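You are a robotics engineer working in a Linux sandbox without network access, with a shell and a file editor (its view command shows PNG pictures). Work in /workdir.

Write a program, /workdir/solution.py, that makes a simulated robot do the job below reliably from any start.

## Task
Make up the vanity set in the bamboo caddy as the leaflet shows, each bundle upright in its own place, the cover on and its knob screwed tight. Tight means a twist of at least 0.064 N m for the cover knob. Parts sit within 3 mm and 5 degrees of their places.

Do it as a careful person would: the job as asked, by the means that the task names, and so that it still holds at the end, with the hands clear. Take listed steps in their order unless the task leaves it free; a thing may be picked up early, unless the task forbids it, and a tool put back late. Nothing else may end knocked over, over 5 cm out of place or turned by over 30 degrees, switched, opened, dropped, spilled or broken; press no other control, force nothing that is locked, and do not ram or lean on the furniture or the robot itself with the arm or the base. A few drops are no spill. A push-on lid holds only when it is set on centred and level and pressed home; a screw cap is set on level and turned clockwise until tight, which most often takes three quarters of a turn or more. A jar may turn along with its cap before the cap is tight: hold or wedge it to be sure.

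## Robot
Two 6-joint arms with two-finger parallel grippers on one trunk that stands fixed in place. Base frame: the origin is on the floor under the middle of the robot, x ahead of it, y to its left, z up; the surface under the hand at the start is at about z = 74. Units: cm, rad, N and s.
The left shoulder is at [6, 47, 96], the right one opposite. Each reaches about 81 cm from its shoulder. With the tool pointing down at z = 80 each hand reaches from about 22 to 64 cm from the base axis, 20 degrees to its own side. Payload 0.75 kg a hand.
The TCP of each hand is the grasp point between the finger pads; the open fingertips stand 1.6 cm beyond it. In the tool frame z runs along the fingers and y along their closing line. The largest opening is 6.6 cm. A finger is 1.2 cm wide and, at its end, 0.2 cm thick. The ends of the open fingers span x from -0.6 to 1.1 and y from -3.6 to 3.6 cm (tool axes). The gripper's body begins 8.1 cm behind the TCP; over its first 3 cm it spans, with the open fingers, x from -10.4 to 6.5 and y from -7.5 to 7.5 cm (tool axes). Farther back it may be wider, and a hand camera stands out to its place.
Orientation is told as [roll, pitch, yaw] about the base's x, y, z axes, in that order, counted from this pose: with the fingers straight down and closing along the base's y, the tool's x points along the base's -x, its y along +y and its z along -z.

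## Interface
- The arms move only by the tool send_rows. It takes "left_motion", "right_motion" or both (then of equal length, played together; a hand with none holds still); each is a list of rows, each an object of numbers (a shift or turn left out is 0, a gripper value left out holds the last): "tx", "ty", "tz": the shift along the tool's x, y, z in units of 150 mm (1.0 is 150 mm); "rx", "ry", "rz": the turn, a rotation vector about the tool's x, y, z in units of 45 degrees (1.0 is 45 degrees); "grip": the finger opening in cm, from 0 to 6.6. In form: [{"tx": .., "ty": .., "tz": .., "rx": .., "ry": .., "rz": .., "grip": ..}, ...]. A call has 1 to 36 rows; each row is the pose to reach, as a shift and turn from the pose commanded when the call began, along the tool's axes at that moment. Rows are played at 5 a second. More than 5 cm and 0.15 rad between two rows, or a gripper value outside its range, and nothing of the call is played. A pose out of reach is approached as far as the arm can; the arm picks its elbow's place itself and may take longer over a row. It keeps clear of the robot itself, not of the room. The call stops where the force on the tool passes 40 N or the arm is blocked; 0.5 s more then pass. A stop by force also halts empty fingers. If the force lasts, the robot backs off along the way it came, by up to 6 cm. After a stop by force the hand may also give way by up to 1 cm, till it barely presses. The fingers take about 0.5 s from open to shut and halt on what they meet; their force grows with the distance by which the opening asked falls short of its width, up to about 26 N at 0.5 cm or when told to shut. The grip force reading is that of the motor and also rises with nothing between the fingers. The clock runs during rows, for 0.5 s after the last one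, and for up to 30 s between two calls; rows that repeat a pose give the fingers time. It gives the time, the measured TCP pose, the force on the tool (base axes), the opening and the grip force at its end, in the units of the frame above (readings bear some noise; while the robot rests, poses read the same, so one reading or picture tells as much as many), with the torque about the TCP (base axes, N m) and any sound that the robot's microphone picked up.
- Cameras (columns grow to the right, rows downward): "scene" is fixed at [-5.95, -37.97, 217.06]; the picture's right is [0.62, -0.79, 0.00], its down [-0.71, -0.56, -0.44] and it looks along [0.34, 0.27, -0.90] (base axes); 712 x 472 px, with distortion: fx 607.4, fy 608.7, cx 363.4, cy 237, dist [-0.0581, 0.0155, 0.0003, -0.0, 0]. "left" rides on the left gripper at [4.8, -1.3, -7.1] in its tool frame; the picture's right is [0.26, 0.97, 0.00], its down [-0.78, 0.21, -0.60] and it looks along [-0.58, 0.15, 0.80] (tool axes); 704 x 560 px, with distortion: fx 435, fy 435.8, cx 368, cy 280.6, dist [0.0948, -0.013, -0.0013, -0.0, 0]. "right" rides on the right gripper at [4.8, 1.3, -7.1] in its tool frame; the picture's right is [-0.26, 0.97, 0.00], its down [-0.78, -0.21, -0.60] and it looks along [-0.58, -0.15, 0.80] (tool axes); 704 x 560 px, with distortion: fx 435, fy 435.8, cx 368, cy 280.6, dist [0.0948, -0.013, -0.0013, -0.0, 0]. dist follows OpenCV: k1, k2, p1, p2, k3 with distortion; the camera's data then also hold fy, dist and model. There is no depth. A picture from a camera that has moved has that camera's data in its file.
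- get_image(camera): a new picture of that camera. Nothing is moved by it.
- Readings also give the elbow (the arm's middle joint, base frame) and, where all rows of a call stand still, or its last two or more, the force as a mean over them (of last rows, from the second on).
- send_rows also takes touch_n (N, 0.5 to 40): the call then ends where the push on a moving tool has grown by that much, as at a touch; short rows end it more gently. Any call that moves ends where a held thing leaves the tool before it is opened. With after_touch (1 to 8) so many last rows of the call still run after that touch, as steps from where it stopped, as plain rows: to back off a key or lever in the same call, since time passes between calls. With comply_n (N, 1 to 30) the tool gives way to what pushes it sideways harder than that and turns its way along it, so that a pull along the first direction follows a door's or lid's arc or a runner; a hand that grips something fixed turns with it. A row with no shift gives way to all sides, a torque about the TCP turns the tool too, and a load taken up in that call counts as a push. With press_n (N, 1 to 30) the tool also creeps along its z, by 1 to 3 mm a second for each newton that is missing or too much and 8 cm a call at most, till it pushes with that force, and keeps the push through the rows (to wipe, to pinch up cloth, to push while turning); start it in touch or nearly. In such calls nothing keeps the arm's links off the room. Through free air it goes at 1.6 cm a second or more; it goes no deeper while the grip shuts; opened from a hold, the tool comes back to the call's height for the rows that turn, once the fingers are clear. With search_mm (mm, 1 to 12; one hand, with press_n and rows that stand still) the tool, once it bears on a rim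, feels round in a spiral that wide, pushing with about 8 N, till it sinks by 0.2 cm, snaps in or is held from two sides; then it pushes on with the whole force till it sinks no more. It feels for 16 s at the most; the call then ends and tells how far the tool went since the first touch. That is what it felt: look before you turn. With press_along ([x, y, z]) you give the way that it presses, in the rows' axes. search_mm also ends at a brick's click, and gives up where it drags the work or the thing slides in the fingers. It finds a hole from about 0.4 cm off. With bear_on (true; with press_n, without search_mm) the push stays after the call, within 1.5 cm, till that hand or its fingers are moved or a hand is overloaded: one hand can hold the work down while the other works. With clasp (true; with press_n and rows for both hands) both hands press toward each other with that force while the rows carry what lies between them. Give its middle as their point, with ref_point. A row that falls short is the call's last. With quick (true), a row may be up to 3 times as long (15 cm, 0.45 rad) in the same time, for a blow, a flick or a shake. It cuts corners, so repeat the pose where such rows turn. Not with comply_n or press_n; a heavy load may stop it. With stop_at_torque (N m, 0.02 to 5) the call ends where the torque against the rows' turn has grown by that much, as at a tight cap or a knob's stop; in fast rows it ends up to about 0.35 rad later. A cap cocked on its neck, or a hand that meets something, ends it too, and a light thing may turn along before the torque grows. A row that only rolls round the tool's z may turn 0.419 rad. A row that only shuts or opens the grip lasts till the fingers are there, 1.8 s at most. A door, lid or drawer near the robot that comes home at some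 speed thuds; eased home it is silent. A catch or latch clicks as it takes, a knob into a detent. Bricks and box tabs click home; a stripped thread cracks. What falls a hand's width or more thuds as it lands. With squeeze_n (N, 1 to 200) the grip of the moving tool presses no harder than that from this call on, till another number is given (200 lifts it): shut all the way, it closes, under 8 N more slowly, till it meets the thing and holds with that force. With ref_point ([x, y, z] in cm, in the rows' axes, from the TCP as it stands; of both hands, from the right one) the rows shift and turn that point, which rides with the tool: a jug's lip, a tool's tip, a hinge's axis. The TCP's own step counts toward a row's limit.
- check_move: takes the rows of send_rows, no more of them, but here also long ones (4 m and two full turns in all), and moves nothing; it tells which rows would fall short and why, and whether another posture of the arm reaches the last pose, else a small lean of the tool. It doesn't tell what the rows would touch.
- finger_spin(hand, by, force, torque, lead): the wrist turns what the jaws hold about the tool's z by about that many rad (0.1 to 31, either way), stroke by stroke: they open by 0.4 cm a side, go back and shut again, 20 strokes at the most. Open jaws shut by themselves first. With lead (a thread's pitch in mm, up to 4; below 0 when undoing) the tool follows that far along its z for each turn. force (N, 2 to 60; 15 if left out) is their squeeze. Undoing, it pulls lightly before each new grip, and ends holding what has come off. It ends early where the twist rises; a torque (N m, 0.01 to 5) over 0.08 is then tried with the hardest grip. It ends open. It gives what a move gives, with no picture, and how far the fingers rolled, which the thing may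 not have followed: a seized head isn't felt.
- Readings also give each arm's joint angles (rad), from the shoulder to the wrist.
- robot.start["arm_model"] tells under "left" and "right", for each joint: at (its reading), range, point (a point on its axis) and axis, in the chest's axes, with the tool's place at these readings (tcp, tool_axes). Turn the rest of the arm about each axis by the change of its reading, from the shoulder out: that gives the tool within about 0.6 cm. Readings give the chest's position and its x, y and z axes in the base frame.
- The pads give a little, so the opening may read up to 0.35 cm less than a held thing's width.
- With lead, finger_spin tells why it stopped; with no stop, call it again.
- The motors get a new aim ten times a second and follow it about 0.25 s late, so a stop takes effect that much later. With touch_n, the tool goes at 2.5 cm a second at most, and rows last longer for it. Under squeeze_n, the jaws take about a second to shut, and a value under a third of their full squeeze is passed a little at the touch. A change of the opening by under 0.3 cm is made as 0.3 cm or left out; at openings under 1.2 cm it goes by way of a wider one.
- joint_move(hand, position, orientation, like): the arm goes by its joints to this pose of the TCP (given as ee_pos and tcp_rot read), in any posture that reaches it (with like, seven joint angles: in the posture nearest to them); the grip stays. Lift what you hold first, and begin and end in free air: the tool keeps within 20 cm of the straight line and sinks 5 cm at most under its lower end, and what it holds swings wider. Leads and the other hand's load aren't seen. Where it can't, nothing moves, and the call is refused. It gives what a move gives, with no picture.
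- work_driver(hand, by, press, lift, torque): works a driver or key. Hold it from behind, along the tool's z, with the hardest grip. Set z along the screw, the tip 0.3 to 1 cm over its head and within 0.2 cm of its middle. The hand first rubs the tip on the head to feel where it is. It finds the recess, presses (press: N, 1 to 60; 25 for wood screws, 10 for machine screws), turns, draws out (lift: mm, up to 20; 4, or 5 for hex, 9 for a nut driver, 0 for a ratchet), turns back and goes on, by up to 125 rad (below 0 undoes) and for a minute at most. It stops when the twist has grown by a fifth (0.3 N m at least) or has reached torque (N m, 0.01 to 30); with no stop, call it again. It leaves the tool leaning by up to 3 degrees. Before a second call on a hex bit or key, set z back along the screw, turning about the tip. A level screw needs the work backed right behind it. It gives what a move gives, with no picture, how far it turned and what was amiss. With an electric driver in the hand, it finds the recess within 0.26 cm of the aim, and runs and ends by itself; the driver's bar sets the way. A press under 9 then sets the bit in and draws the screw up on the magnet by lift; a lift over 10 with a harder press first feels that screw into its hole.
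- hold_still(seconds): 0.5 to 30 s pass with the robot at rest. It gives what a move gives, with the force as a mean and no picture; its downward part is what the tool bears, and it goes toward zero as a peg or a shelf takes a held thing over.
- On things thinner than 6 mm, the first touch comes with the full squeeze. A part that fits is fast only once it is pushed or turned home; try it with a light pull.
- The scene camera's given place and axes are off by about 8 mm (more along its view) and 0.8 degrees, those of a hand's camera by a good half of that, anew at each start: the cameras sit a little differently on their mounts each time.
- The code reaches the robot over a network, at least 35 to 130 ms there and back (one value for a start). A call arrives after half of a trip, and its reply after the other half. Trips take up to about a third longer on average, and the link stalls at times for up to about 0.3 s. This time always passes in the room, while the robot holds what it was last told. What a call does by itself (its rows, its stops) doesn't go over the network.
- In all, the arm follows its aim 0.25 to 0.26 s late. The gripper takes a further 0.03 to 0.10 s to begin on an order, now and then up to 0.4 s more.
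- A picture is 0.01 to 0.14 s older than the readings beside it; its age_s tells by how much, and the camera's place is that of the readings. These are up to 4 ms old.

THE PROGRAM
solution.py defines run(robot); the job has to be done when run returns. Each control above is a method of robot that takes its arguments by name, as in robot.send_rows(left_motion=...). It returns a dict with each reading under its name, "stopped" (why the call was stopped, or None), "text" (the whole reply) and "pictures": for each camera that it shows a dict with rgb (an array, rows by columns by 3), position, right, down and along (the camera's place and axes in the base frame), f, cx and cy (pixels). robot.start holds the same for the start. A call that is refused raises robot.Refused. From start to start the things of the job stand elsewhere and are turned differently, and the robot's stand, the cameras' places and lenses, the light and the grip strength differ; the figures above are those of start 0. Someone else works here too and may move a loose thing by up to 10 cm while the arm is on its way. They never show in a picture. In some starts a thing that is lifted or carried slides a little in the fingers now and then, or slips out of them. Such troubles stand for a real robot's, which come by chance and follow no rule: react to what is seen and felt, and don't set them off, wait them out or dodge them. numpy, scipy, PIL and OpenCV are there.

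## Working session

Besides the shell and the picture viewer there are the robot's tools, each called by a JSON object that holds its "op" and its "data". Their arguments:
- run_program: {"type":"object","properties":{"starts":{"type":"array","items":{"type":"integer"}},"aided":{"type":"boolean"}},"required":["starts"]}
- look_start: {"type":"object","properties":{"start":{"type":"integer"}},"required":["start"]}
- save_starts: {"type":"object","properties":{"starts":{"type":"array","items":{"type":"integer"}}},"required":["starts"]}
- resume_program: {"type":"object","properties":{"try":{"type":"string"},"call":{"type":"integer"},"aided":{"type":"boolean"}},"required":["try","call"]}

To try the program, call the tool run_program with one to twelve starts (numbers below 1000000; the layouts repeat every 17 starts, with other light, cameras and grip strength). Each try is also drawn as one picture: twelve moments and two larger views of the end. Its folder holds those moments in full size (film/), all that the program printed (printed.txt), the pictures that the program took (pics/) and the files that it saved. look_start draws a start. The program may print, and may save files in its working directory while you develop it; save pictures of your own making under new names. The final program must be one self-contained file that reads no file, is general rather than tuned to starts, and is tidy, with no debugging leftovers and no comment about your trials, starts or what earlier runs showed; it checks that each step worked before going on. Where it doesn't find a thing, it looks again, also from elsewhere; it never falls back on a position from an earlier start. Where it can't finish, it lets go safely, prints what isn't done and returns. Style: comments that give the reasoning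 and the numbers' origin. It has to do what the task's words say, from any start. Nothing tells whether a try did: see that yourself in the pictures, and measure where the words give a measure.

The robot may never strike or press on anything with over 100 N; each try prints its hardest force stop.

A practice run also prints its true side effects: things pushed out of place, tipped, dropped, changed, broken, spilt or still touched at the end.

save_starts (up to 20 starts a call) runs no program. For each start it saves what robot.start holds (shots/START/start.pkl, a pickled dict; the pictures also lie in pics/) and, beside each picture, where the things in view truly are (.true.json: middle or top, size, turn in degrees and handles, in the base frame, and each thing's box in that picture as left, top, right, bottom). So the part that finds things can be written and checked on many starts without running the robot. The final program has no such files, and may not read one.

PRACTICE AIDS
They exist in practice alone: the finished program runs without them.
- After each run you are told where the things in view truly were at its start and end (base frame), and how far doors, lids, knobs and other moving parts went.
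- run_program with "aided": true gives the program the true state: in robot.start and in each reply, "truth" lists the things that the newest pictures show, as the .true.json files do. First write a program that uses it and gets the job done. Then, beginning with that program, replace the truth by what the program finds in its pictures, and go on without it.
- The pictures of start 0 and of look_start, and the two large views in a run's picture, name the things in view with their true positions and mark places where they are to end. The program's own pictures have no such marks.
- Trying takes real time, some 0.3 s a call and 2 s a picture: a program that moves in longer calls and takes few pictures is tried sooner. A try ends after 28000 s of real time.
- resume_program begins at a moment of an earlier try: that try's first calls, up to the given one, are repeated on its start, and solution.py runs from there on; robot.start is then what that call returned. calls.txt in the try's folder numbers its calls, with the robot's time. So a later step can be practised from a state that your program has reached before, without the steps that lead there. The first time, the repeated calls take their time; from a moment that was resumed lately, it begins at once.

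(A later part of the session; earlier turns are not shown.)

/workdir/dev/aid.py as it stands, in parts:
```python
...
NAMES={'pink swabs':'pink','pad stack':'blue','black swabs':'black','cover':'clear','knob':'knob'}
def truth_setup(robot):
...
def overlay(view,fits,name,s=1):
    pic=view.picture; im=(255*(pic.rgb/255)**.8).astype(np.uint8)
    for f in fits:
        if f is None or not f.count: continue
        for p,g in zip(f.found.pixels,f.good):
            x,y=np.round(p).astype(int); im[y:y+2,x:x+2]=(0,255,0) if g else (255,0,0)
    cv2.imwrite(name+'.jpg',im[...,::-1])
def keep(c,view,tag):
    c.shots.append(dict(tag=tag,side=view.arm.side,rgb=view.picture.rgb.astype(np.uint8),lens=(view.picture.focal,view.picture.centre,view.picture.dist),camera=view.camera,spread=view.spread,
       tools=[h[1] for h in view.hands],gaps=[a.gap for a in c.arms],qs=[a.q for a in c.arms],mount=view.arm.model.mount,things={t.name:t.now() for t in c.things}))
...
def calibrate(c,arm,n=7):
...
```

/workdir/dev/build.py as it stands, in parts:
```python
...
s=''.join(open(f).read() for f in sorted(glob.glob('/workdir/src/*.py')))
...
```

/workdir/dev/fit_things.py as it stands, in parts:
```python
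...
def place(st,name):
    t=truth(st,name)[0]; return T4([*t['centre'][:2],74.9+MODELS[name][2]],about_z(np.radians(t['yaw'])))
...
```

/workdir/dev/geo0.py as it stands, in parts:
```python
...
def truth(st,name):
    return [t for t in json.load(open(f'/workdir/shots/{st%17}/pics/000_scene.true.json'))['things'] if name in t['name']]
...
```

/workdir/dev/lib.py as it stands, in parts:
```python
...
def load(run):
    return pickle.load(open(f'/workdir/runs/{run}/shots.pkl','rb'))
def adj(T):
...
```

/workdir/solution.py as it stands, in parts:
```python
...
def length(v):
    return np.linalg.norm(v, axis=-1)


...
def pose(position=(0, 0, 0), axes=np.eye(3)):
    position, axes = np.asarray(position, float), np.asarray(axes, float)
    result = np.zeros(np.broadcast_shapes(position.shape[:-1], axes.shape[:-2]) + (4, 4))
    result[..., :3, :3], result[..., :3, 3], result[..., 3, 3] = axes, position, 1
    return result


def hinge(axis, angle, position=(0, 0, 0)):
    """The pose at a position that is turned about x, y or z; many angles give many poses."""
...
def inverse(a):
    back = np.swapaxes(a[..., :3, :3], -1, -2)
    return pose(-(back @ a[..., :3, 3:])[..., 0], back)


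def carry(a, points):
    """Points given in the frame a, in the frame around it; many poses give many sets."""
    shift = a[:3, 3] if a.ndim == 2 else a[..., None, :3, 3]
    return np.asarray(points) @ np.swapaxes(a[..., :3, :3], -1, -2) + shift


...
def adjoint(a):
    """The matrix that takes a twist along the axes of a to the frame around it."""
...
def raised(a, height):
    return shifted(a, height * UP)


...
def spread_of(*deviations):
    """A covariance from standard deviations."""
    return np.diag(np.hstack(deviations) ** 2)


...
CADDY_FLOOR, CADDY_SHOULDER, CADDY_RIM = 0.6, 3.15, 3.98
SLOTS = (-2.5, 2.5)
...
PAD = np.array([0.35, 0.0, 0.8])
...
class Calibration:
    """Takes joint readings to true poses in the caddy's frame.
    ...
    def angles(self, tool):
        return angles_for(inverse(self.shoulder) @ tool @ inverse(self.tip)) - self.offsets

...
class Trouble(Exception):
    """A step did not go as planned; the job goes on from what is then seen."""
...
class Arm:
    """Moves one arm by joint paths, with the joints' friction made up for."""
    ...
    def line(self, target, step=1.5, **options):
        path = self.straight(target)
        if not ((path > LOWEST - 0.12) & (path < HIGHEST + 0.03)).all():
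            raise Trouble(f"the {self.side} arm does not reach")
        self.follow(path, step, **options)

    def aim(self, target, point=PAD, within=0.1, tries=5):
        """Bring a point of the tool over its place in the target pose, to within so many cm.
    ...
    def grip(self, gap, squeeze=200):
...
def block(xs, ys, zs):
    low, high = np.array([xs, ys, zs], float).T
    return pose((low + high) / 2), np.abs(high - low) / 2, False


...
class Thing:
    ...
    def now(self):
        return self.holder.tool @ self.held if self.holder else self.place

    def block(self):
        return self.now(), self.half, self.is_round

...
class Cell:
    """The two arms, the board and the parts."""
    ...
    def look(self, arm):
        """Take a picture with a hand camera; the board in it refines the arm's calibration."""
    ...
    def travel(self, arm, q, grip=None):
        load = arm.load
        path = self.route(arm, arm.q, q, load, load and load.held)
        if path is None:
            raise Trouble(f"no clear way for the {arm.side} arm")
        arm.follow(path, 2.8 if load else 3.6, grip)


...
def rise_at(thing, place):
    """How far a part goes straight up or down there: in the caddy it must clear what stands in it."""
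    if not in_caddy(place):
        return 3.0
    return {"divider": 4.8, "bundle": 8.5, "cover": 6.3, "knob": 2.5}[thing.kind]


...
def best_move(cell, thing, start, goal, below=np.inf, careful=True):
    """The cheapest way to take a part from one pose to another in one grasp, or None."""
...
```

```bash
cd /workdir && cat src/50_room.py src/55_cell.py src/70_plan.py
```

```text
# ---------------------------------------------------------------------------
# Keeping clear: the arm as balls, all else as boxes and cylinders.
# ---------------------------------------------------------------------------

class Blocks:
    """Obstacles, each a (pose, half sizes, round) triple."""

    def __init__(self, blocks):
        self.blocks = [(inverse(place).astype(np.float32), np.array(half, np.float32), is_round,
                        place[2, 3] + np.abs(place[2, :3]) @ half) for place, half, is_round in blocks]

    def distance(self, points, radii=0.0):
        """The gap (cm) from each ball to the nearest block or the table; 4 at most."""
        points = np.asarray(points, np.float32)
        radii = np.broadcast_to(radii, points.shape[:-1])
        low = points[..., 2] - radii
        gap = np.minimum(low - TABLE_TOP, 4.0)
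        for back, half, is_round, top in self.blocks:
            near = low < top + 4
            out = np.abs(carry(back, points[near]))
            if is_round:
                out[:, 0], out[:, 1] = length(out[:, :2]), -9
            out -= half
            gap[near] = np.minimum(gap[near], length(np.maximum(out, 0)) + np.minimum(out.max(1), 0) - radii[near])
        return gap


def block(xs, ys, zs):
    low, high = np.array([xs, ys, zs], float).T
    return pose((low + high) / 2), np.abs(high - low) / 2, False


MAT_BLOCK = block((-28, 28), (-14, 16), (-2, 0))
FIXED_BLOCKS = ([MAT_BLOCK]
                + [block((-8.1, 8.1), (a * 2.2, a * 2.9), (0, CADDY_RIM)) for a in SIDES]
                + [block((a * 7.4, a * 8.1), (-2.9, 2.9), (0, CADDY_RIM)) for a in SIDES]
                + [block((a * 6.7, a * 8.8), (-3.6, 3.6), (0, 0.95)) for a in SIDES]
                + [block((-8, 8), (-2.8, 2.8), (0, CADDY_FLOOR))]
                + [block((x - 1.1, x + 1.1), (y - 2.8, y + 2.8), (0, HOLDER_RIM)) for x, y in HOLDERS])


@lru_cache(maxsize=None)
def finger_points(gap):
    """Points on the fingers, closer together than a divider is thick plus twice the margin."""
    points = []
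    for side in SIDES:
        tip, back = finger_corners(side, gap, 7.2).reshape(2, 4, 3)
        points += [ring for share in np.linspace(0, 1, 11) ** 1.3 for corners in [tip + share * (back - tip)]
                   for ring in (corners, (corners + corners[[1, 3, 0, 2]]) / 2)]
    return np.vstack(points)


def hand_balls(gap, sign):
    """Rows of (x, y, z, radius) in the tool's frame: carriages, rail, bracket, camera, motor."""
    return np.array([(x, a * (gap / 2 + 2.6), -6.6, 1.7) for a in SIDES for x in (-1.3, 0.4)]
                    + [(x, y, -10.3, 2.4) for y in (-4.8, -1.6, 1.6, 4.8) for x in (-1.3, 1.0)]
                    + [(-5, 0, -11.2, 2.6), (-8, 0, -10.6, 2.8), (5.0, 1.3 * sign, -8.0, 1.8),
                       (0, 0, -14.5, 3.6), (0, 0, -19.5, 3.8)])


def arm_balls(arm, q, gap):
    """Centres and radii of the balls of an arm, without its fingers, at one or many postures."""
    frames = arm.model.frames(q)
    hand = hand_balls(gap, arm.sign)
    forearm = [(0, 0, z) for z in np.linspace(0, 25, 6)]
    upper = [(0, 0, z) for z in np.linspace(0, 30, 6)]
    centres = [carry(frames[..., 5, :, :], hand[:, :3]), carry(frames[..., 2, :, :], forearm),
               carry(frames[..., 1, :, :], upper)]
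    return np.concatenate(centres, -2), np.r_[hand[:, 3], [4.0] * 6, [5.0] * 6]


# ---------------------------------------------------------------------------
# What the robot knows of the table, and how it looks at it.
# ---------------------------------------------------------------------------

class Thing:
    """A loose part: its pose (None while it is not found) and how sure that is."""

    def __init__(self, name, kind, shape, half, is_round):
        self.name, self.kind, self.shape = name, kind, shape
        self.half, self.is_round = np.array(half), is_round
        self.place, self.spread = None, None
        self.holder, self.held = None, None
        self.grasps = grasps_of(self)

    def now(self):
        return self.holder.tool @ self.held if self.holder else self.place

    def block(self):
        return self.now(), self.half, self.is_round

    def skin(self):
        """Points on the outline of its block, at most about a cm apart."""
        if self.is_round:
            ring = np.array([(np.cos(a), np.sin(a)) for a in np.arange(12) * np.pi / 6])
        else:
            xs, ys = (np.linspace(-1, 1, int(2 * h) + 2) for h in self.half[:2])
            ring = np.array([(x, y) for x in xs for y in ys if max(abs(x), abs(y)) == 1])
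        return np.array([(x, y, z) for x, y in ring for z in np.linspace(-1, 1, 4)]) * self.half


class View:
    """A picture, the camera's pose, and the covariance of that pose's twist in the caddy's frame."""

    def __init__(self, picture, camera, spread, hands):
        self.picture, self.camera, self.spread, self.hands = picture, camera, spread, hands


class Cell:
    """The two arms, the board and the parts."""

    def __init__(self, robot):
        self.robot, self.rng = robot, np.random.default_rng(0)
        self.arms = [Arm(robot, "left"), Arm(robot, "right")]
        divider = Shape([box((-0.2, 0.2), (-2.15, 2.15), (-3.3, 3.3), "walnut")])
        self.dividers = [Thing(name, "divider", divider, (0.2, 2.15, 3.3), False)
                         for name in ("first divider", "second divider")]
        self.bundles = [
            Thing("pink swabs", "bundle", swab_shape("pink", "pink sticks", "pink tips"), (1.85, 1.85, 3.75), True),
            Thing("pad stack", "bundle", pad_shape(), (1.85, 1.85, 3.45), True),
            Thing("black swabs", "bundle", swab_shape("black", "sticks", "black"), (1.85, 1.85, 3.75), True)]
        self.cover = Thing("cover", "cover", cover_shape(), (8.1, 2.9, 3.0), False)
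        self.knob = Thing("knob", "knob", knob_shape(), (1.4, 1.4, 1.3), True)
        self.things = self.dividers + self.bundles + [self.cover, self.knob]
        self.leaflet = None

    def other(self, arm):
        return self.arms[arm is self.arms[0]]

    def scenery(self, but=None):
        """[(shape, pose)] of all that is known, but for the board or one thing."""
        return ([(shape, np.eye(4)) for shape in (TABLE, BOARD) if shape is not but]
                + [(t.shape, t.now()) for t in self.things if t is not but and t.now() is not None])

    def look(self, arm):
        """Take a picture with a hand camera; the board in it refines the arm's calibration."""
        picture = Picture(self.robot.get_image(camera=arm.side)["pictures"][arm.side])
        camera, spread = arm.model.camera(arm.q)
        hands = [(hand_shape(a.gap), a.tool) for a in self.arms]
        fit = Fit(picture, camera, BOARD, np.eye(4), self.scenery(BOARD) + hands, spread, self.rng)
        if fit.count > 40 and fit.support > 0.45:
            arm.model.board_sights.append((arm.q, *fit.sight()))
            arm.model.solve()
            camera = inverse(nudge(fit.seen, fit.twist))
            spread = np.linalg.inv(fit.information + fit.stiffness)
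            hands[self.arms.index(arm)] = hand_shape(arm.gap), camera @ inverse(arm.model.mount)
        view = View(picture, camera, spread, hands)
        view.board, view.arm = fit, arm
        return view

    def seat_camera(self, view):
        """Find the fingers' outlines, which tell where the camera sits on the hand."""
        arm = view.arm
        model = arm.model
        tool = view.camera @ inverse(model.mount)
        spread = adjoint(model.mount) @ model.spread[18:, 18:] @ adjoint(model.mount).T
        fit = Fit(view.picture, view.camera, finger_shape(arm.gap), tool, self.scenery(),
                  2 * spread + spread_of([0.01] * 3, [0.001] * 3), self.rng)
        if fit.count > 40 and fit.support > 0.5:
            model.finger_sights.append(fit.sight())
            model.solve()
        return fit

    def fit(self, thing, view, spread):
        """Fit a thing in one view and, if its edges are there, move it to where they are."""
        place = thing.place
        if thing.holder:
            place = view.camera @ inverse(thing.holder.model.mount) @ thing.held if view.arm is thing.holder else thing.now()
        back = adjoint(inverse(place))
        blur = back @ view.spread @ back.T * (not (thing.holder and view.arm is thing.holder))
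        fit = Fit(view.picture, view.camera, thing.shape, place, self.scenery(thing) + view.hands,
                  spread + blur, self.rng)
        if fit.count > 15 and fit.support > 0.3:
            blend = np.linalg.inv(np.eye(6) + fit.information @ blur)
            thing.spread = np.linalg.inv(np.linalg.inv(spread) + blend @ fit.information)
            twist = thing.spread @ blend @ fit.pull
            if thing.holder:
                thing.held = nudge(thing.held, twist)
            else:
                thing.place = nudge(thing.place, twist)
        return fit

    # -- keeping clear ------------------------------------------------------

    def blocks(self, *but):
        things = [t.block() for t in self.things if t not in but and t.place is not None and not t.holder]
        return Blocks(FIXED_BLOCKS + things + ([self.leaflet] if self.leaflet else []))

    def room(self, arm, path, blocks, gap=None, alone=False):
        """For each posture, the least gap (cm) of the fingers, and that of the arm's bulk."""
        gap = arm.gap if gap is None else gap
        centres, radii = arm_balls(arm, path, gap)
        fingers = blocks.distance(carry(arm.model.tool(path), finger_points(round(gap, 1)))).min(-1)
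        bulk = blocks.distance(centres, radii).min(-1)
        if alone:
            return fingers, bulk
        other = self.other(arm)
        others, other_radii = arm_balls(other, other.q, OPEN)
        apart = (length(centres[..., None, :] - others) - radii[:, None] - other_radii).min((-1, -2))
        # The fingers stand 6 cm out from the balls, on either hand.
        return fingers, np.minimum(bulk, apart - 9)

    def route(self, arm, start, end, load=None, held=None):
        """A clear joint path between two postures: the lowest of a few arches."""
        blocks = self.blocks(load)
        for height in (0, 0.05, 0.1, 0.16, 0.24, 0.35, 0.5):
            for arch in ((0, -1, 0, 0, 0, 0), (0, -1.6, 1.1, 0, 0.5, 0))[:1 + (height > 0)]:
                corners = [start, start + height * np.array(arch), end + height * np.array(arch), end]
                path = np.vstack([np.linspace(a, b, int(np.abs(b - a) @ [40, 40, 30, 15, 15, 8]) + 2)
                                  for a, b in zip(corners, corners[1:])])
                fingers, bulk = self.room(arm, path, blocks)
                room = np.minimum(fingers, bulk)
                if load:
                    room = np.minimum(room, blocks.distance(carry(arm.model.tool(path) @ held, load.skin())).min(-1))
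                # The arm trails and cuts corners by up to 2 cm; its ends are as clear as they are.
                places = arm.model.tool(path)[:, :3, 3]
                wanted = np.minimum(2.2, np.minimum(*[room[i] - 0.3 + 0.3 * length(places - places[i]) for i in (0, -1)]))
                if (room > wanted).all():
                    return path
        return None

    def travel(self, arm, q, grip=None):
        load = arm.load
        path = self.route(arm, arm.q, q, load, load and load.held)
        if path is None:
            raise Trouble(f"no clear way for the {arm.side} arm")
        arm.follow(path, 2.8 if load else 3.6, grip)


# ---------------------------------------------------------------------------
# Choosing an arm and a grasp that serve both where a part is and where it goes.
# ---------------------------------------------------------------------------

Grasp = namedtuple("Grasp", "tool width opening cost")  # tool: its pose in the part's frame
Move = namedtuple("Move", "cost arm relabel grasp goal")


def grasps_of(thing):
    """Grasps near the part's +z end. The fingers close along its y; the hand may lean about that line."""
    top = thing.half[2]
    if thing.kind == "divider":
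        holds = [((0, 0, top - depth), 4.3, 5.8, cost) for depth, cost in ((1.8, 0), (1.2, 0.4))]
    elif thing.kind == "bundle":
        holds = [((0, 0, top - depth), 3.7, 5.6, cost) for depth, cost in ((2.0, 0), (1.2, 0.5))]
    elif thing.kind == "knob":
        holds = [((0, 0, 0.4), 2.75, 4.6, 0)]
    else:
        holds = [((0, 0, top - 2.0), 5.8, OPEN, 0), ((0, 0, top - 1.2), 5.8, OPEN, 0.5)]
    return [Grasp(hinge(Y, lean, point) @ pose(axes=FINGERS_DOWN) @ hinge(Z, roll) @ pose(-PAD), width, opening, cost)
            for point, width, opening, cost in holds
            for lean in np.radians([0, 10, 20, 30, 38, 45, 52, 60]) for roll in (0, np.pi)]


def spins_of(thing):
    """The turns about its own axis that leave a part as it is."""
    return hinge(Z, np.arange(0, 2 * np.pi, np.pi / 12 if thing.is_round else np.pi))


def relabels_of(thing):
    """All turns that leave a part as it is; bundles and dividers are alike at both ends."""
    spins = spins_of(thing)
    return np.vstack([spins, hinge(Y, np.pi) @ spins]) if thing.kind in ("bundle", "divider") else spins


def ramp(value, free, costly):
    """0 up to free, 1 at costly, and growing by the square."""
    return np.maximum((value - free) / (costly - free), 0) ** 2


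def strain(arm, tools, rise):
    """What speaks against tool poses and those rise cm above them; infinite out of reach."""
    # Fingers that close on a slant would topple a part.
    cost = np.where(np.abs(tools[..., 2, 1]) < 0.2, 0.0, np.inf)
    cost += ramp(np.arccos(np.clip(-tools[..., 2, 2], -1, 1)), 0, 0.8)
    cost += ramp((tools @ arm.model.mount)[..., 2, 2], -0.5, 0.1)  # the camera should see the board
    for q in (arm.model.angles(tools), arm.model.angles(raised(tools, rise))):
        cost += np.where(within_range(q), 0.5, np.inf) * (
            1e-9 + ramp(q[..., 2], 1.0, 0.55) + ramp(q[..., 4], 0.6, 0.33)
            + ramp(np.abs(q[..., 3]), 1.2, 2.0) + ramp(np.abs(q[..., 5]), 2.2, 2.9))
    return cost


def crowding(cell, arm, tool, grasp, blocks, rise):
    """What speaks against the hand's way in and out; infinite where it would touch."""
    ways = ((grasp.opening, [tool @ pose((0, 0, -back)) for back in (0, 1.5, 3, 5)]),
            (grasp.width, [raised(tool, height) for height in (0, rise / 2, rise)]))
    rooms = [cell.room(arm, arm.model.angles(np.array(tools)), blocks, gap, alone=True) for gap, tools in ways]
    fingers, bulk = np.min([np.min(room, 1) for room in rooms], 0)
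    return np.inf if fingers < 0.15 or bulk < 0.7 else ramp(fingers, 0.9, 0.3) + ramp(bulk, 2.5, 1.0)


def rise_at(thing, place):
    """How far a part goes straight up or down there: in the caddy it must clear what stands in it."""
    if not in_caddy(place):
        return 3.0
    return {"divider": 4.8, "bundle": 8.5, "cover": 6.3, "knob": 2.5}[thing.kind]


def in_caddy(place):
    return abs(place[0, 3]) < 8 and abs(place[1, 3]) < 3


def best_move(cell, thing, start, goal, below=np.inf, careful=True):
    """The cheapest way to take a part from one pose to another in one grasp, or None."""
    grasps, relabels, spins = thing.grasps, relabels_of(thing), spins_of(thing)
    tools = np.array([grasp.tool for grasp in grasps])
    ends = [(places[:, None] @ tools, rise_at(thing, places[0])) for places in (start @ relabels, goal @ spins)]
    options = []
    for arm in cell.arms:
        taking, leaving = (strain(arm, *end) for end in ends)
        options += [(grasp.cost + taking[:, k].min() + leaving[:, k].min(), k, arm, taking[:, k], leaving[:, k])
                    for k, grasp in enumerate(grasps)]
    best, blocks = None, cell.blocks(thing) if careful else None
    for least, k, arm, *costs in sorted(options, key=lambda option: option[0]):
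        if least >= below:
            break
        total, choice = grasps[k].cost, []
        for (poses, rise), cost in zip(ends, costs):
            found = (np.inf, 0)
            for i in np.argsort(cost):
                if total + cost[i] >= below or cost[i] >= found[0]:
                    break
                extra = crowding(cell, arm, poses[i, k], grasps[k], blocks, rise) if careful else 0
                found = min(found, (cost[i] + extra, i))
            total += found[0]
            choice.append(found[1])
        if total < below:
            below, best = total, Move(total, arm, relabels[choice[0]], grasps[k], goal @ spins[choice[1]])
    return best
```

```bash
cd /workdir && cat dev/aid.py dev/build.py dev/fake.py dev/plan_test.py dev/e2.py dev/geo0.py; cat shots/3/pics/000_scene.true.json
```

```text
import pickle, time
np.set_printoptions(linewidth=200,suppress=True,precision=2)
NAMES={'pink swabs':'pink','pad stack':'blue','black swabs':'black','cover':'clear','knob':'knob'}
def truth_setup(robot):
    c=Cell(robot); T=robot.start['truth']; cad=[t for t in T if 'caddy' in t['name']][0]
    c.base=inverse(hinge(Z,np.radians(cad['yaw']),[*cad['centre'][:2],74.9]))
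    for a in c.arms: a.model=Calibration(c.base@a.shoulder,a.mount())
    for d,(x,y) in zip(c.dividers,HOLDERS): d.place=pose((x,y,3.6))
    for t in c.things[2:]:
        u=[u for u in T if NAMES[t.name] in u['name']][0]
        t.place=c.base@hinge(Z,np.radians(u['yaw']),np.array(u['centre'])-(0,0,.4*(t is c.cover)))@hinge(Y,np.radians(u['tilt']))
    for t in c.things[2:]:
        if t.place is None: print('no',t.name)
    for t in c.things: t.spread=spread_of([.2,.2,.03],[.01,.01,.03])
    c.leaflet=block((-40,40),(26,40),(0,26)); c.shots=[]
    return c
def overlay(view,fits,name,s=1):
    pic=view.picture; im=(255*(pic.rgb/255)**.8).astype(np.uint8)
    for f in fits:
        if f is None or not f.count: continue
        for p,g in zip(f.found.pixels,f.good):
            x,y=np.round(p).astype(int); im[y:y+2,x:x+2]=(0,255,0) if g else (255,0,0)
    cv2.imwrite(name+'.jpg',im[...,::-1])
def keep(c,view,tag):
    c.shots.append(dict(tag=tag,side=view.arm.side,rgb=view.picture.rgb.astype(np.uint8),lens=(view.picture.focal,view.picture.centre,view.picture.dist),camera=view.camera,spread=view.spread,
       tools=[h[1] for h in view.hands],gaps=[a.gap for a in c.arms],qs=[a.q for a in c.arms],mount=view.arm.model.mount,things={t.name:t.now() for t in c.things}))
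def view_pose(c,arm,target,dist,lean=None,spin=None,n=400,minroom=3):
    rng=c.rng; R=Rotation.from_rotvec(np.c_[rng.uniform(-1.1,1.1,(n,2)),np.zeros(n)]).as_matrix()@hinge(Z,rng.uniform(-np.pi,np.pi,n))[:,:3,:3]@FINGERS_DOWN
    along=(R@arm.model.mount[:3,:3]@unit([0,-.25,1])); P=pose(np.array(target)-dist*along-R@arm.model.mount[:3,3],R)
    q=arm.model.angles(P); ok=within_range(q)&(abs(q[:,3])<1.6); q,P,along=q[ok],P[ok],along[ok]
    f,b=c.room(arm,q,c.blocks()); ok=np.minimum(f,b)>minroom
    return q[ok],P[ok],along[ok]
def calibrate(c,arm,n=7):
    done=[]
    for i in range(n):
        q,P,al=view_pose(c,arm,(c.rng.uniform(-6,6),2,2),[36,34,30,28,26,28,24,24][i],minroom=3.9)
        score=np.min([length((q-d)*[1,1,1,.7,1,.4]) for d in done],0) if done else -length(q-arm.q)
        q=q[np.argmax(np.minimum(score,1.0)-.15*length(q-arm.q))]; done.append(q)
        c.travel(arm,q,grip=(6.6,6.6,4.0,6.6,3.0,6.6,6.6,6.6)[i]); v=c.look(arm); f=c.seat_camera(v) if i<5 else None
        print(arm.side,i,'board',v.board.count,round(v.board.support,2),v.board.twist*[1,1,1,57,57,57],'fingers',f and (f.count,round(f.support,2),f.twist*[1,1,1,57,57,57]),'lag',(arm.q-q)*1000)
        overlay(v,[v.board,f],f'cal_{arm.side}{i}'); keep(c,v,'cal')
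    print(arm.model.errors.reshape(4,6)*[1,1,1,1,1,1]); print(np.sqrt(np.diag(arm.model.spread)).reshape(4,6)*10); print(arm.friction.state.T*1000)
def logged(robot):
    log=[]; send=Arm.send
    def wrap(self,commands,grip=None,**k):
        c0=self.command.copy(); q0=self.q.copy(); send(self,commands,grip,**k)
        log.append(dict(side=self.side,c0=c0,q0=q0,cmds=np.array(commands),q=self.q.copy(),F=np.r_[self.reply.get(self.side+'_mean force',self.reply[self.side+'_force']),self.reply[self.side+'_wrist_torque']],gap=self.gap,gf=self.reply[self.side+'_gripper_force'],tag=getattr(robot,'tag_',''),t=self.reply['time']))
    Arm.send=wrap; return log
import sys,glob
s=''.join(open(f).read() for f in sorted(glob.glob('/workdir/src/*.py')))
for f in sys.argv[1:]: s+='\n\n'+open(f).read()
compile(s,'solution.py','exec'); open('/workdir/solution.py','w').write(s); print(len(s.splitlines()),'lines')
"""A kinematic stand-in for the robot, to catch slips in the code before a real try."""
import sys,os,json,pickle,numpy as np
os.makedirs('/tmp/fake',exist_ok=True); os.chdir('/tmp/fake')
G={}; exec(compile(open('/workdir/solution.py').read(),'/workdir/solution.py','exec'),G); globals().update(G)
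class Fake:
    class Refused(Exception): pass
    def __init__(s,st):
        s.start=pickle.load(open(f'/workdir/shots/{st}/start.pkl','rb')); s.start['truth']=json.load(open(f'/workdir/shots/{st}/pics/000_scene.true.json'))['things']
        s.o=dict(s.start); s.calls=0
    def send_rows(s,**k):
        s.calls+=1
        for h,sg in (('left',-1),('right',1)):
            if h+'_motion' not in k: continue
            m=np.array([sg,1,1,sg,1,sg]); T=chain(np.delete(s.o[h+'_joint angles'],2)*m)[-1]; prev=T
            assert len(k[h+'_motion'])<=36
            for r in k[h+'_motion']:
                P=nudge(T,np.array([r[a] for a in('tx','ty','tz','rx','ry','rz')])*np.repeat([15,np.pi/4],3)); d=twist_between(prev,P); prev=P
                assert length(d[:3])<5 and length(d[3:])<.15,d
                if 'grip' in r: s.o[h+'_finger_gap']=r['grip']
            s.o[h+'_joint angles']=np.insert(angles_for(P)*m,2,0); s.o['time']+=.2*len(k[h+'_motion'])+.5
        return dict(s.o)
    def get_image(s,camera): return dict(s.o,pictures=s.start['pictures'])
if __name__=='__main__':
    r=Fake(int(sys.argv[1])); G['run'](r); print('calls',r.calls,'time',r.o['time'])
import sys,time; sys.path.insert(0,'/workdir/dev')
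from fake import *
def desc(c,t,start,m):
    if m is None: return 'NONE'
    a=m.arm; out=f'{a.side[0]} {m.cost:.1f}'
    for P in (start@m.relabel@m.grasp.tool,m.goal@m.grasp.tool):
        out+=f" {np.degrees(np.arccos(-P[2,2])):.0f}{'u' if P[2,0]>0 else 'd'}"
    return out
for st in range(17):
    c=truth_setup(Fake(st)); c.leaflet=None; t0=time.time(); s=f'{st:2d}'
    goals=[pose((x,0,3.9)) for x in SLOTS]+[pose((x,0,.6+t.half[2])) for x,t in zip((-5,0,5),c.bundles)]+[pose((0,0,6.15)),pose((0,0,10.45))]
    for t,g in zip(c.things,goals):
        m=best_move(c,t,t.place,g); s+=f' | {desc(c,t,t.place,m):14s}'; t.place=g
    print(s,round(time.time()-t0,1))
class Tag: pass
def run(robot):
    tg=Tag(); log=logged(tg)
    try: main(robot,tg,log)
    finally: pickle.dump(log,open('log.pkl','wb'))
def main(robot,tg,log):
    c=truth_setup(robot); L,R=c.arms
    for a in c.arms: c.travel(a,a.park)
    calibrate(c,R,7)
    P=pose((8,-6,13))@hinge(Y,.5)@pose(axes=FINGERS_DOWN); q0=R.model.angles(P); c.travel(R,q0)
    tg.tag_='step'; rng=c.rng; cmd=R.command.copy()
    for k in range(140):
        d=rng.choice([-1,1],6)*rng.choice([.003,.006,.01,.015,.022,.032,.045],6)
        d=np.where(abs(cmd+d-q0)>.06,-d,d); cmd=cmd+d; R.send([cmd]*3)
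    tg.tag_='back'
    for k in range(60):
        s=np.array([1,1,-1,1,1,1]); cmd=q0+rng.uniform(-.004,.004,6); away=cmd-s*(2*np.array([.005,.014,.01,.009,.003,.006])+(.006,.012,.02)[k%3])
        R.send([away,away]+[cmd]*3)
    tg.tag_='go'; P=pose((12,-5,5))@hinge(Y,.4)@pose(axes=FINGERS_DOWN); c.travel(R,R.model.angles(P),grip=0.0); R.line(raised(P,-2.5),1.0); tg.tag_='push'
    q1=R.q.copy(); c1=R.command.copy()
    for z in list(np.arange(.6,2.3,.2))+list(np.arange(2.0,.5,-.2)):
        R.send([c1+R.model.angles(raised(P,-2.5-z))-R.model.angles(raised(P,-2.5))]*3); print(z,R.tool[:3,3],(R.command-R.q)*1000,log[-1]['F'])
        if abs(z-2.2)<.01 or z<.7: v=c.look(R); print('   seen',v.board.twist*[1,1,1,57,57,57],v.board.count,v.board.support)
    R.line(P,1.5)
    pickle.dump(log,open('log.pkl','wb'))
import sys; sys.path.insert(0,'/workdir/dev')
from b import *
np.set_printoptions(linewidth=200,suppress=True,precision=3)
def T4(p,R):
    T=np.eye(4); T[:3,:3]=R; T[:3,3]=p; return T
def camT(pic): 
    R=np.array([pic['right'],pic['down'],pic['along']]).T
    u,_,v=np.linalg.svd(R); return T4(pic['position'],u@v)
def proj(pic,Xc):
    x=Xc[...,0]/Xc[...,2]; y=Xc[...,1]/Xc[...,2]; k1,k2,p1,p2,k3=pic['dist']; r=x*x+y*y; r=np.minimum(r,2.5)
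    f=1+k1*r+k2*r*r+k3*r**3
    return np.stack([pic['f']*(x*f+2*p1*x*y+p2*(r+2*x*x))+pic['cx'],pic['fy']*(y*f+p1*(r+2*y*y)+2*p2*x*y)+pic['cy']],-1)
def tf(T,X): return X@T[:3,:3].T+T[:3,3]
def rect(a,b,z,c=(0,0)):
    P=np.array([[-a,-b,z],[a,-b,z],[a,b,z],[-a,b,z]])+[c[0],c[1],0]; return [(P[i],P[(i+1)%4]) for i in range(4)]
def draw(im,pic,Tco,segs,col=(255,0,0),s=1):
    for a,b in segs:
        X=tf(Tco,np.linspace(a,b,12)); X=X[X[:,2]>1]
        if len(X)<2: continue
        uv=(proj(pic,X)+.5)*s-.5
        cv2.polylines(im,[np.round(uv*16).astype(np.int32)],False,col,1,cv2.LINE_AA,4)
def sheet(ims,cols,out,scale=1):
    ims=[cv2.resize(i,None,fx=scale,fy=scale,interpolation=cv2.INTER_AREA) for i in ims]
    h=max(i.shape[0] for i in ims); w=max(i.shape[1] for i in ims); W=np.zeros((h*((len(ims)+cols-1)//cols),w*cols,3),np.uint8)
    for k,i in enumerate(ims): W[k//cols*h:k//cols*h+i.shape[0],k%cols*w:k%cols*w+i.shape[1]]=i
    cv2.imwrite(out,W[...,::-1])
import json
def truth(st,name):
    return [t for t in json.load(open(f'/workdir/shots/{st%17}/pics/000_scene.true.json'))['things'] if name in t['name']]
def caddyT(st):
    c=truth(st,'caddy')[0]
    return T4([*c['centre'][:2],74.9],Rot.from_euler('z',c['yaw'],degrees=True).as_matrix())
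{"time_s": 0.0, "things": [{"name": "divider", "centre": [49.2, -13.7, 78.5], "size": [0.4, 4.3, 6.6], "yaw": -87.0, "tilt": 0, "foot_top_z": [75.2, 81.8], "box": [428, 305, 458, 321]}, {"name": "divider", "centre": [49.6, -19.7, 78.5], "size": [0.4, 4.3, 6.6], "yaw": -87.0, "tilt": 0, "foot_top_z": [75.2, 81.8], "box": [439, 342, 470, 355]}, {"name": "pink swab bundle", "centre": [30.6, 12.2, 78.6], "size": [3.7, 3.7, 7.5], "yaw": 175.0, "tilt": 0, "foot_top_z": [74.9, 82.4], "box": [288, 179, 311, 213]}, {"name": "blue banded pad stack", "centre": [57.4, 17.7, 78.3], "size": [3.7, 3.7, 6.9], "yaw": 51.0, "tilt": 0, "foot_top_z": [74.9, 81.8], "box": [425, 121, 451, 156]}, {"name": "black swab bundle", "centre": [46.4, 17.7, 78.6], "size": [3.7, 3.7, 7.5], "yaw": -122.0, "tilt": 0, "foot_top_z": [74.9, 82.4], "box": [369, 132, 391, 168]}, {"name": "clear cover", "centre": [53.9, 1.6, 78.3], "size": [16.2, 5.8, 6.8], "yaw": -87.0, "tilt": 0, "foot_top_z": [74.9, 81.7], "box": [412, 173, 477, 275]}, {"name": "cover knob", "centre": [31.9, -15.0, 76.2], "size": [2.8, 2.8, 2.6], "yaw": 95.0, "tilt": 0, "foot_top_z": [74.9, 77.5], "box": [334, 338, 351, 356]}, {"name": "bamboo caddy", "centre": [43.4, 1.0, 76.9], "size": [16.2, 5.8, 4.0], "yaw": -87.0, "tilt": 0, "foot_top_z": [74.9, 78.9], "box": [357, 194, 417, 292]}, {"name": "vanity set kitting board", "centre": [44.4, 1.0, 75.2], "size": [56.0, 30.0, 2.4], "yaw": -87.0, "tilt": 0, "foot_top_z": [74.0, 76.4], "box": [273, 93, 525, 426]}]}
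```

View /workdir/start0/pics/000_scene.png

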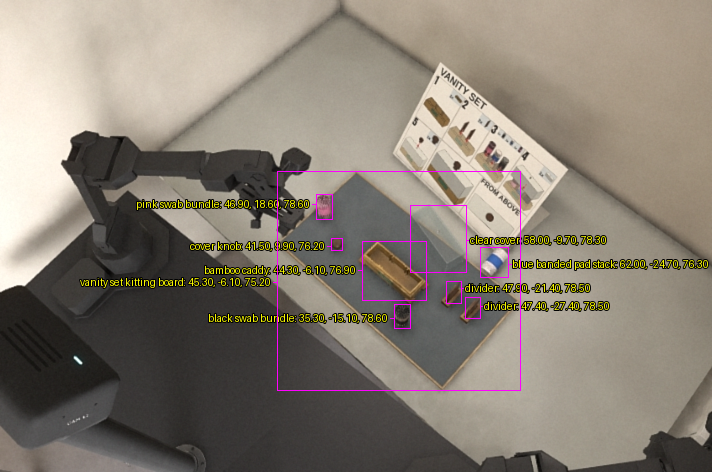

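```bash
cd /workdir && cat > src/80_skills.py <<'EOF'


# ---------------------------------------------------------------------------
# Taking a part, carrying it and setting it down.
# ---------------------------------------------------------------------------

SQUEEZE = {"divider": 14, "bundle": 10, "cover": 16, "knob": 10}  # N


def resting_spread(place, slide, spin=0.03):
    """The doubt about a part that lies on something: it can only slide and spin."""
    axes = adjoint(pose(axes=place[:3, :3].T))
    return axes @ spread_of(slide, slide, 0.04, 0.008, 0.008, spin) @ axes.T


def held_spread(thing, slack):
    """The doubt about a held part: it can slide over the pads and swing about the line between them."""
    axes = adjoint(inverse(thing.held) @ pose(PAD))
    return axes @ spread_of(0.2 * slack, 0.06, 0.2 * slack, 0.03, 0.08 * slack, 0.03) @ axes.T


def take(cell, thing, move):
    arm, grasp = move.arm, move.grasp
    thing.place = thing.place @ move.relabel
    cell.travel(arm, arm.model.angles(thing.place @ grasp.tool @ pose((0, 0, -7.5))), grasp.opening)
    for back, slide in ((4.5, 0.5), (0, 0.12)):
        fit = cell.fit(thing, cell.look(arm), resting_spread(thing.place, slide))
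        if fit.support < 0.3:
            raise Trouble(f"the {thing.name} is not where it was")
        arm.line(thing.place @ grasp.tool @ pose((0, 0, -back)), 1.2)
    arm.aim(thing.place @ grasp.tool, within=0.15)
    thing.held = inverse(arm.tool) @ thing.place
    arm.grip(0, SQUEEZE[thing.kind])
    if abs(arm.gap - grasp.width) > 0.5:
        raise Trouble(f"the fingers missed the {thing.name}")
    thing.holder, arm.load = arm, thing
    arm.line(raised(arm.tool, rise_at(thing, thing.place)), 1.0)
    cell.fit(thing, cell.look(arm), held_spread(thing, 1))


def bring(cell, thing, goal, height):
    """Carry the held part to a height over its goal, and see there how it sits in the hand."""
    arm = thing.holder
    cell.travel(arm, arm.model.angles(raised(goal, height) @ inverse(thing.held)))
    cell.fit(thing, cell.look(arm), held_spread(thing, 1))


def steer(thing, place, step=1.0, **options):
    thing.holder.line(place @ inverse(thing.held), step, **options)


def line_up(thing, place, within):
    """Bring the held part's foot over its place."""
    thing.holder.aim(place @ inverse(thing.held), carry(thing.held, (0, 0, -thing.half[2])), within)


def let_go(cell, thing, opening):
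    arm = thing.holder
    thing.place, thing.holder, arm.load = thing.now(), None, None
    arm.grip(opening)
    arm.line(arm.tool @ pose((0, 0, -5)), 1.0)


def insert_divider(cell, thing, goal):
    arm = thing.holder
    over = CADDY_RIM - CADDY_FLOOR
    bring(cell, thing, goal, over + 1.5)
    # The low corner is the one towards the robot.
    corner = np.array([goal[0, 3], -2.15, CADDY_RIM - 0.45])

    def leaning(angle, shift):
        return hinge(X, angle, corner + shift) @ pose(-corner) @ raised(goal, over - 0.45)

    line_up(thing, leaning(0.2, (0, 0.25, 0.9)), 0.12)
    cell.fit(thing, cell.look(arm), held_spread(thing, 0.4))
    line_up(thing, leaning(0.2, (0, 0.25, 0.9)), 0.1)
    steer(thing, leaning(0.2, (0, 0.25, 0)), 0.5, free=False)
    steer(thing, leaning(0.2, (0, -0.25, 0)), 0.5, free=False)
    cell.fit(thing, cell.look(arm), held_spread(thing, 0.4))
    steer(thing, leaning(0, (0, -0.25, 0)), 1.0, free=False)
    cell.fit(thing, cell.look(arm), held_spread(thing, 0.4))
    steer(thing, raised(goal, over - 1.2), 0.4, free=False)
    cell.fit(thing, cell.look(arm), held_spread(thing, 0.4))
    steer(thing, raised(goal, -0.1), 0.6, free=False)
    cell.fit(thing, cell.look(arm), held_spread(thing, 0.4))


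def insert_bundle(cell, thing, goal):
    arm = thing.holder
    bring(cell, thing, goal, 8.0)
    line_up(thing, raised(goal, 7.2), 0.15)
    steer(thing, raised(goal, 4.2))
    cell.fit(thing, cell.look(arm), held_spread(thing, 0.4))
    line_up(thing, raised(goal, 4.0), 0.12)
    steer(thing, raised(goal, 0.5), 0.8)
    cell.fit(thing, cell.look(arm), held_spread(thing, 0.4))
    line_up(thing, raised(goal, 0.35), 0.08)
    steer(thing, raised(goal, -0.1), 0.5, free=False)
    cell.fit(thing, cell.look(arm), held_spread(thing, 0.4))
EOF
cat >> dev/aid.py <<'EOF'
class Spy:
    """Wraps the robot: counts calls, keeps the last truth."""
    def __init__(s,robot,n=0): s.r=robot; s.n=n; s.start=robot.start; s.Refused=robot.Refused; s.truth=robot.start.get('truth'); s.last=robot.start
    def __getattr__(s,k):
        f=getattr(s.r,k)
        def g(**kw):
            o=f(**kw); s.n+=1; s.last=o
            if k=='get_image': s.truth=o.get('truth')
            else:
                for w in ('sound','heard','thud','click','crack'):
                    if w in o.get('text',''): print('   SOUND',[l for l in o['text'].splitlines() if w in l]); break
            return o
        return g
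def save(c,name):
    d=dict(n=c.robot.n,base=getattr(c,'base',None),leaflet=c.leaflet,arms=[dict(model=dict(a.model.__dict__),fr=dict(a.friction.__dict__),command=a.command) for a in c.arms],
        things=[dict(place=t.place,spread=t.spread,held=t.held,holder=t.holder and c.arms.index(t.holder)) for t in c.things])
    pickle.dump(d,open(name+'.ck','wb')); print('CHECKPOINT',name,'call',c.robot.n)
def load(robot,path):
    d=pickle.load(open('/workdir/runs/'+path+'.ck','rb')); robot.n=d['n']; c=Cell(robot); c.base=d['base']; c.leaflet=d['leaflet']; c.shots=[]
    for a,e in zip(c.arms,d['arms']):
        a.model=Calibration(np.eye(4),np.eye(4)); a.model.__dict__.update(e['model']); a.friction.__dict__.update(e['fr']); a.command=e['command']
    for t,e in zip(c.things,d['things']):
        t.place,t.spread,t.held=e['place'],e['spread'],e['held']; t.holder=None if e['holder'] is None else c.arms[e['holder']]
        if t.holder: t.holder.load=t
    return c
def show(P):
    return f"{P[:3,3]} tilt({np.degrees(P[0,2]*np.sign(P[2,2])):.1f},{np.degrees(P[1,2]*np.sign(P[2,2])):.1f}) yaw {(np.degrees(np.arctan2(P[1,1],P[0,1])))%180-90:.1f}"
def true_of(c,t):
    T=[u for u in (c.robot.truth or []) if NAMES.get(t.name,'divider') in u['name']]
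    if not T: return 'no truth'
    u=min(T,key=lambda u:length(carry(c.base,u['centre'])-t.now()[:3,3]))
    return f"true {carry(c.base,u['centre'])-(0,0,.4*(t is c.cover))} tilt {u['tilt']} yaw {u['yaw']+np.degrees(np.arctan2(c.base[1,0],c.base[0,0])):.0f}"
def verbose():
    fit0=Cell.fit; send0=Arm.send; k=[0]
    def fit(c,t,v,spread,*a,**kw):
        f=fit0(c,t,v,spread,*a,**kw); k[0]+=1; nm=f'v{k[0]:03d}'
        overlay(v,[v.board,f],nm); keep(c,v,nm)
        print(f'{nm} #{c.robot.n} {t.name} B{v.board.count}/{v.board.support:.2f} {length(v.board.twist[:3]):.2f} T{f.count}/{f.support:.2f} tw{f.twist*[1,1,1,57,57,57]} {show(t.now())} | {true_of(c,t)}')
        return f
    def send(a,commands,grip=None,**kw):
        try: send0(a,commands,grip,**kw)
        finally:
            r=a.reply; print(f"     #{a.robot.n} {a.side[0]} n{len(commands)} lag{((a.q-a.command)*1000).round().astype(int)} F{np.array(r[a.side+'_force']).round()} gap {a.gap:.2f} gf {r[a.side+'_gripper_force']:.1f}",show(a.load.now()) if a.load else carry(a.tool,PAD))
    Cell.fit=fit; Arm.send=send
def goals(c):
    return [pose((x,0,3.9)) for x in SLOTS]+[pose((x,0,.6+t.half[2])) for x,t in zip((-5,0,5),c.bundles)]+[pose((0,0,6.15)),pose((0,0,10.45))]
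EOF
cat > dev/e3.py <<'EOF'
def run(robot):
    robot=Spy(robot); c=truth_setup(robot); c.leaflet=block((-40,40),(28,40),(0,26))
    try:
        for a in c.arms: c.travel(a,a.park)
        for a in c.arms: calibrate(c,a,6); c.travel(a,a.park)
        save(c,'cal'); verbose()
        t=c.dividers[0]; g=goals(c)[0]
        m=best_move(c,t,t.place,g); print(m.arm.side,m.cost,m.grasp.tool)
        take(c,t,m); save(c,'took')
        insert_divider(c,t,m.goal); let_go(c,t,m.grasp.opening); c.fit(t,c.look(m.arm),resting_spread(t.place,.2)); save(c,'d1')
    finally: pickle.dump(c.shots,open('shots.pkl','wb'))
EOF
export OMP_NUM_THREADS=1 OPENBLAS_NUM_THREADS=1; python3 dev/build.py dev/aid.py dev/e3.py && sed -e 's/fit.support < 0.3/fit.support < -1/; s/abs(arm.gap - grasp.width) > 0.5/False/' solution.py > /tmp/sol_fake.py && cp solution.py /tmp/keep.py && cp /tmp/sol_fake.py solution.py && python3 dev/fake.py 3 | tail -40; cp /tmp/keep.py solution.py
```

```text
1378 lines
 [ 0.34  0.   -0.94  2.73]
 [ 0.    0.    0.    1.  ]]
     #29 r n21 lag[0 0 0 0 0 0] F[-1. -0. -0.] gap 5.80 gf 0.1 [17.25  4.89 11.8 ]
v001 #30 first divider B394/0.18 5.46 T86/0.37 tw[ 2.6   3.7   0.5   1.2  -3.55  0.59] [15.    5.14  3.6 ] tilt(-0.1,0.1) yaw 0.2 | true [14.98  5.02  3.6 ] tilt 0 yaw 0
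     #31 r n6 lag[0 0 0 0 0 0] F[-1. -0. -0.] gap 5.80 gf 0.1 [16.62  4.92  9.65]
v002 #32 first divider B294/0.15 6.73 T63/0.60 tw[ 1.92  3.56 -0.88  2.79 -5.58  2.78] [15.    5.15  3.6 ] tilt(-0.2,0.1) yaw 0.4 | true [14.98  5.02  3.6 ] tilt 0 yaw 0
     #33 r n9 lag[0 0 0 0 0 0] F[-1. -0. -0.] gap 5.80 gf 0.1 [14.91  5.29  5.83]
     #34 r n3 lag[0 0 0 0 0 0] F[-1. -0. -0.] gap 5.80 gf 0.1 [15.07  4.98  5.52]
     #35 r n3 lag[0 0 0 0 0 0] F[-1. -0. -0.] gap 5.80 gf 0.1 [14.92  5.27  5.81]
     #36 r n3 lag[0 0 0 0 0 0] F[-1. -0. -0.] gap 0.00 gf 0.1 [14.92  5.27  5.81]
     #37 r n9 lag[0 0 0 0 0 0] F[-1. -0. -0.] gap 0.00 gf 0.1 [14.86  5.46  7.85] tilt(0.4,-1.0) yaw 0.3
v003 #38 first divider B345/0.28 4.99 T83/0.13 tw[-0.04  0.13 -0.1   1.94 -0.36 -1.33] [14.86  5.46  7.85] tilt(0.4,-1.0) yaw 0.3 | true [14.98  5.02  3.6 ] tilt 0 yaw 0
CHECKPOINT took call 38
     #39 r n14 lag[0 0 0 0 0 0] F[-1. -0. -0.] gap 0.00 gf 0.1 [-2.35 -0.14  7.54] tilt(-0.8,0.7) yaw -0.1
v004 #40 first divider B338/0.27 5.58 T92/0.04 tw[-0.01  0.06  0.04  1.08  0.68 -1.18] [-2.35 -0.14  7.54] tilt(-0.8,0.7) yaw -0.1 | true [14.98  5.02  3.6 ] tilt 0 yaw 0
     #41 r n13 lag[0 0 0 0 0 0] F[-1. -0. -0.] gap 0.00 gf 0.1 [-2.55 -0.4   9.1 ] tilt(0.6,-11.9) yaw -0.2
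     #42 r n6 lag[0 0 0 0 0 0] F[-1. -0. -0.] gap 0.00 gf 0.1 [-2.4  -0.53  7.03] tilt(-0.7,-10.8) yaw 0.1
     #43 r n6 lag[0 0 0 0 0 0] F[-1. -0. -0.] gap 0.00 gf 0.1 [-2.59 -0.37  9.14] tilt(0.6,-11.9) yaw -0.2
     #44 r n6 lag[0 0 0 0 0 0] F[-1. -0. -0.] gap 0.00 gf 0.1 [-2.4  -0.53  7.06] tilt(-0.6,-10.8) yaw 0.1
     #45 r n6 lag[0 0 0 0 0 0] F[-1. -0. -0.] gap 0.00 gf 0.1 [-2.59 -0.36  9.1 ] tilt(0.6,-11.9) yaw -0.2
v005 #46 first divider B440/0.34 6.97 T92/0.08 tw[-0.02  0.1   0.    2.14  0.35 -1.43] [-2.59 -0.36  9.1 ] tilt(0.6,-11.9) yaw -0.2 | true [14.98  5.02  3.6 ] tilt 0 yaw 0
     #47 r n6 lag[0 0 0 0 0 0] F[-1. -0. -0.] gap 0.00 gf 0.1 [-2.4  -0.53  7.11] tilt(-0.6,-10.9) yaw 0.1
     #48 r n5 lag[0 0 0 0 0 0] F[-1. -0. -0.] gap 0.00 gf 0.1 [-2.59 -0.37  9.05] tilt(0.6,-11.9) yaw -0.2
     #49 r n5 lag[0 0 0 0 0 0] F[-1. -0. -0.] gap 0.00 gf 0.1 [-2.4  -0.53  7.16] tilt(-0.6,-10.9) yaw 0.1
     #50 r n5 lag[0 0 0 0 0 0] F[-1. -0. -0.] gap 0.00 gf 0.1 [-2.59 -0.37  9.  ] tilt(0.6,-11.9) yaw -0.2
     #51 r n5 lag[0 0 0 0 0 0] F[-1. -0. -0.] gap 0.00 gf 0.1 [-2.41 -0.52  7.22] tilt(-0.5,-10.9) yaw 0.1
     #52 r n3 lag[0 0 0 0 0 0] F[-1. -0. -0.] gap 0.00 gf 0.1 [-2.61 -0.39  8.04] tilt(0.6,-11.9) yaw 0.1
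     #53 r n7 lag[0 0 0 0 0 0] F[-1. -0. -0.] gap 0.00 gf 0.1 [-2.42 -1.01  7.03] tilt(-0.2,-11.2) yaw 0.0
v006 #54 first divider B434/0.17 5.27 T89/0.07 tw[ 0.01 -0.04  0.02 -0.61  0.68 -1.13] [-2.42 -1.01  7.03] tilt(-0.2,-11.2) yaw 0.0 | true [14.98  5.02  3.6 ] tilt 0 yaw 0
     #55 r n13 lag[0 0 0 0 0 0] F[-1. -0. -0.] gap 0.00 gf 0.1 [-2.29  0.02  6.85] tilt(0.0,-0.0) yaw -0.1
v007 #56 first divider B393/0.30 5.39 T88/0.05 tw[ 0.02  0.05  0.    0.7   0.54 -0.56] [-2.29  0.02  6.85] tilt(0.0,-0.0) yaw -0.1 | true [14.98  5.02  3.6 ] tilt 0 yaw 0
     #57 r n6 lag[0 0 0 0 0 0] F[-1. -0. -0.] gap 0.00 gf 0.1 [-2.52  0.04  6.1 ] tilt(0.0,-0.2) yaw 0.2
v008 #58 first divider B322/0.26 6.14 T78/0.04 tw[-0.02 -0.01  0.02  0.13  1.04 -0.71] [-2.52  0.04  6.1 ] tilt(0.0,-0.2) yaw 0.2 | true [14.98  5.02  3.6 ] tilt 0 yaw 0
     #59 r n8 lag[0 0 0 0 0 0] F[-1. -0. -0.] gap 0.00 gf 0.1 [-2.45 -0.08  3.66] tilt(-0.1,0.1) yaw 0.2
v009 #60 first divider B411/0.43 5.58 T44/0.14 tw[-0.01  0.01  0.01 -0.06  0.97 -0.87] [-2.45 -0.08  3.66] tilt(-0.1,0.1) yaw 0.2 | true [14.98  5.02  3.6 ] tilt 0 yaw 0
     #61 r n3 lag[0 0 0 0 0 0] F[-1. -0. -0.] gap 5.80 gf 0.1 [-2.53  0.04  5.86]
     #62 r n11 lag[0 0 0 0 0 0] F[-1. -0. -0.] gap 5.80 gf 0.1 [-0.62  0.35 11.39]
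v010 #63 first divider B500/0.18 4.69 T94/0.59 tw[-0.03  3.06  1.71  2.01  0.63 -0.58] [-2.45 -0.07  3.66] tilt(-0.1,0.1) yaw 0.3 | true [14.98  5.02  3.6 ] tilt 0 yaw 0
CHECKPOINT d1 call 63
calls 41 time 111.89999999999998
```

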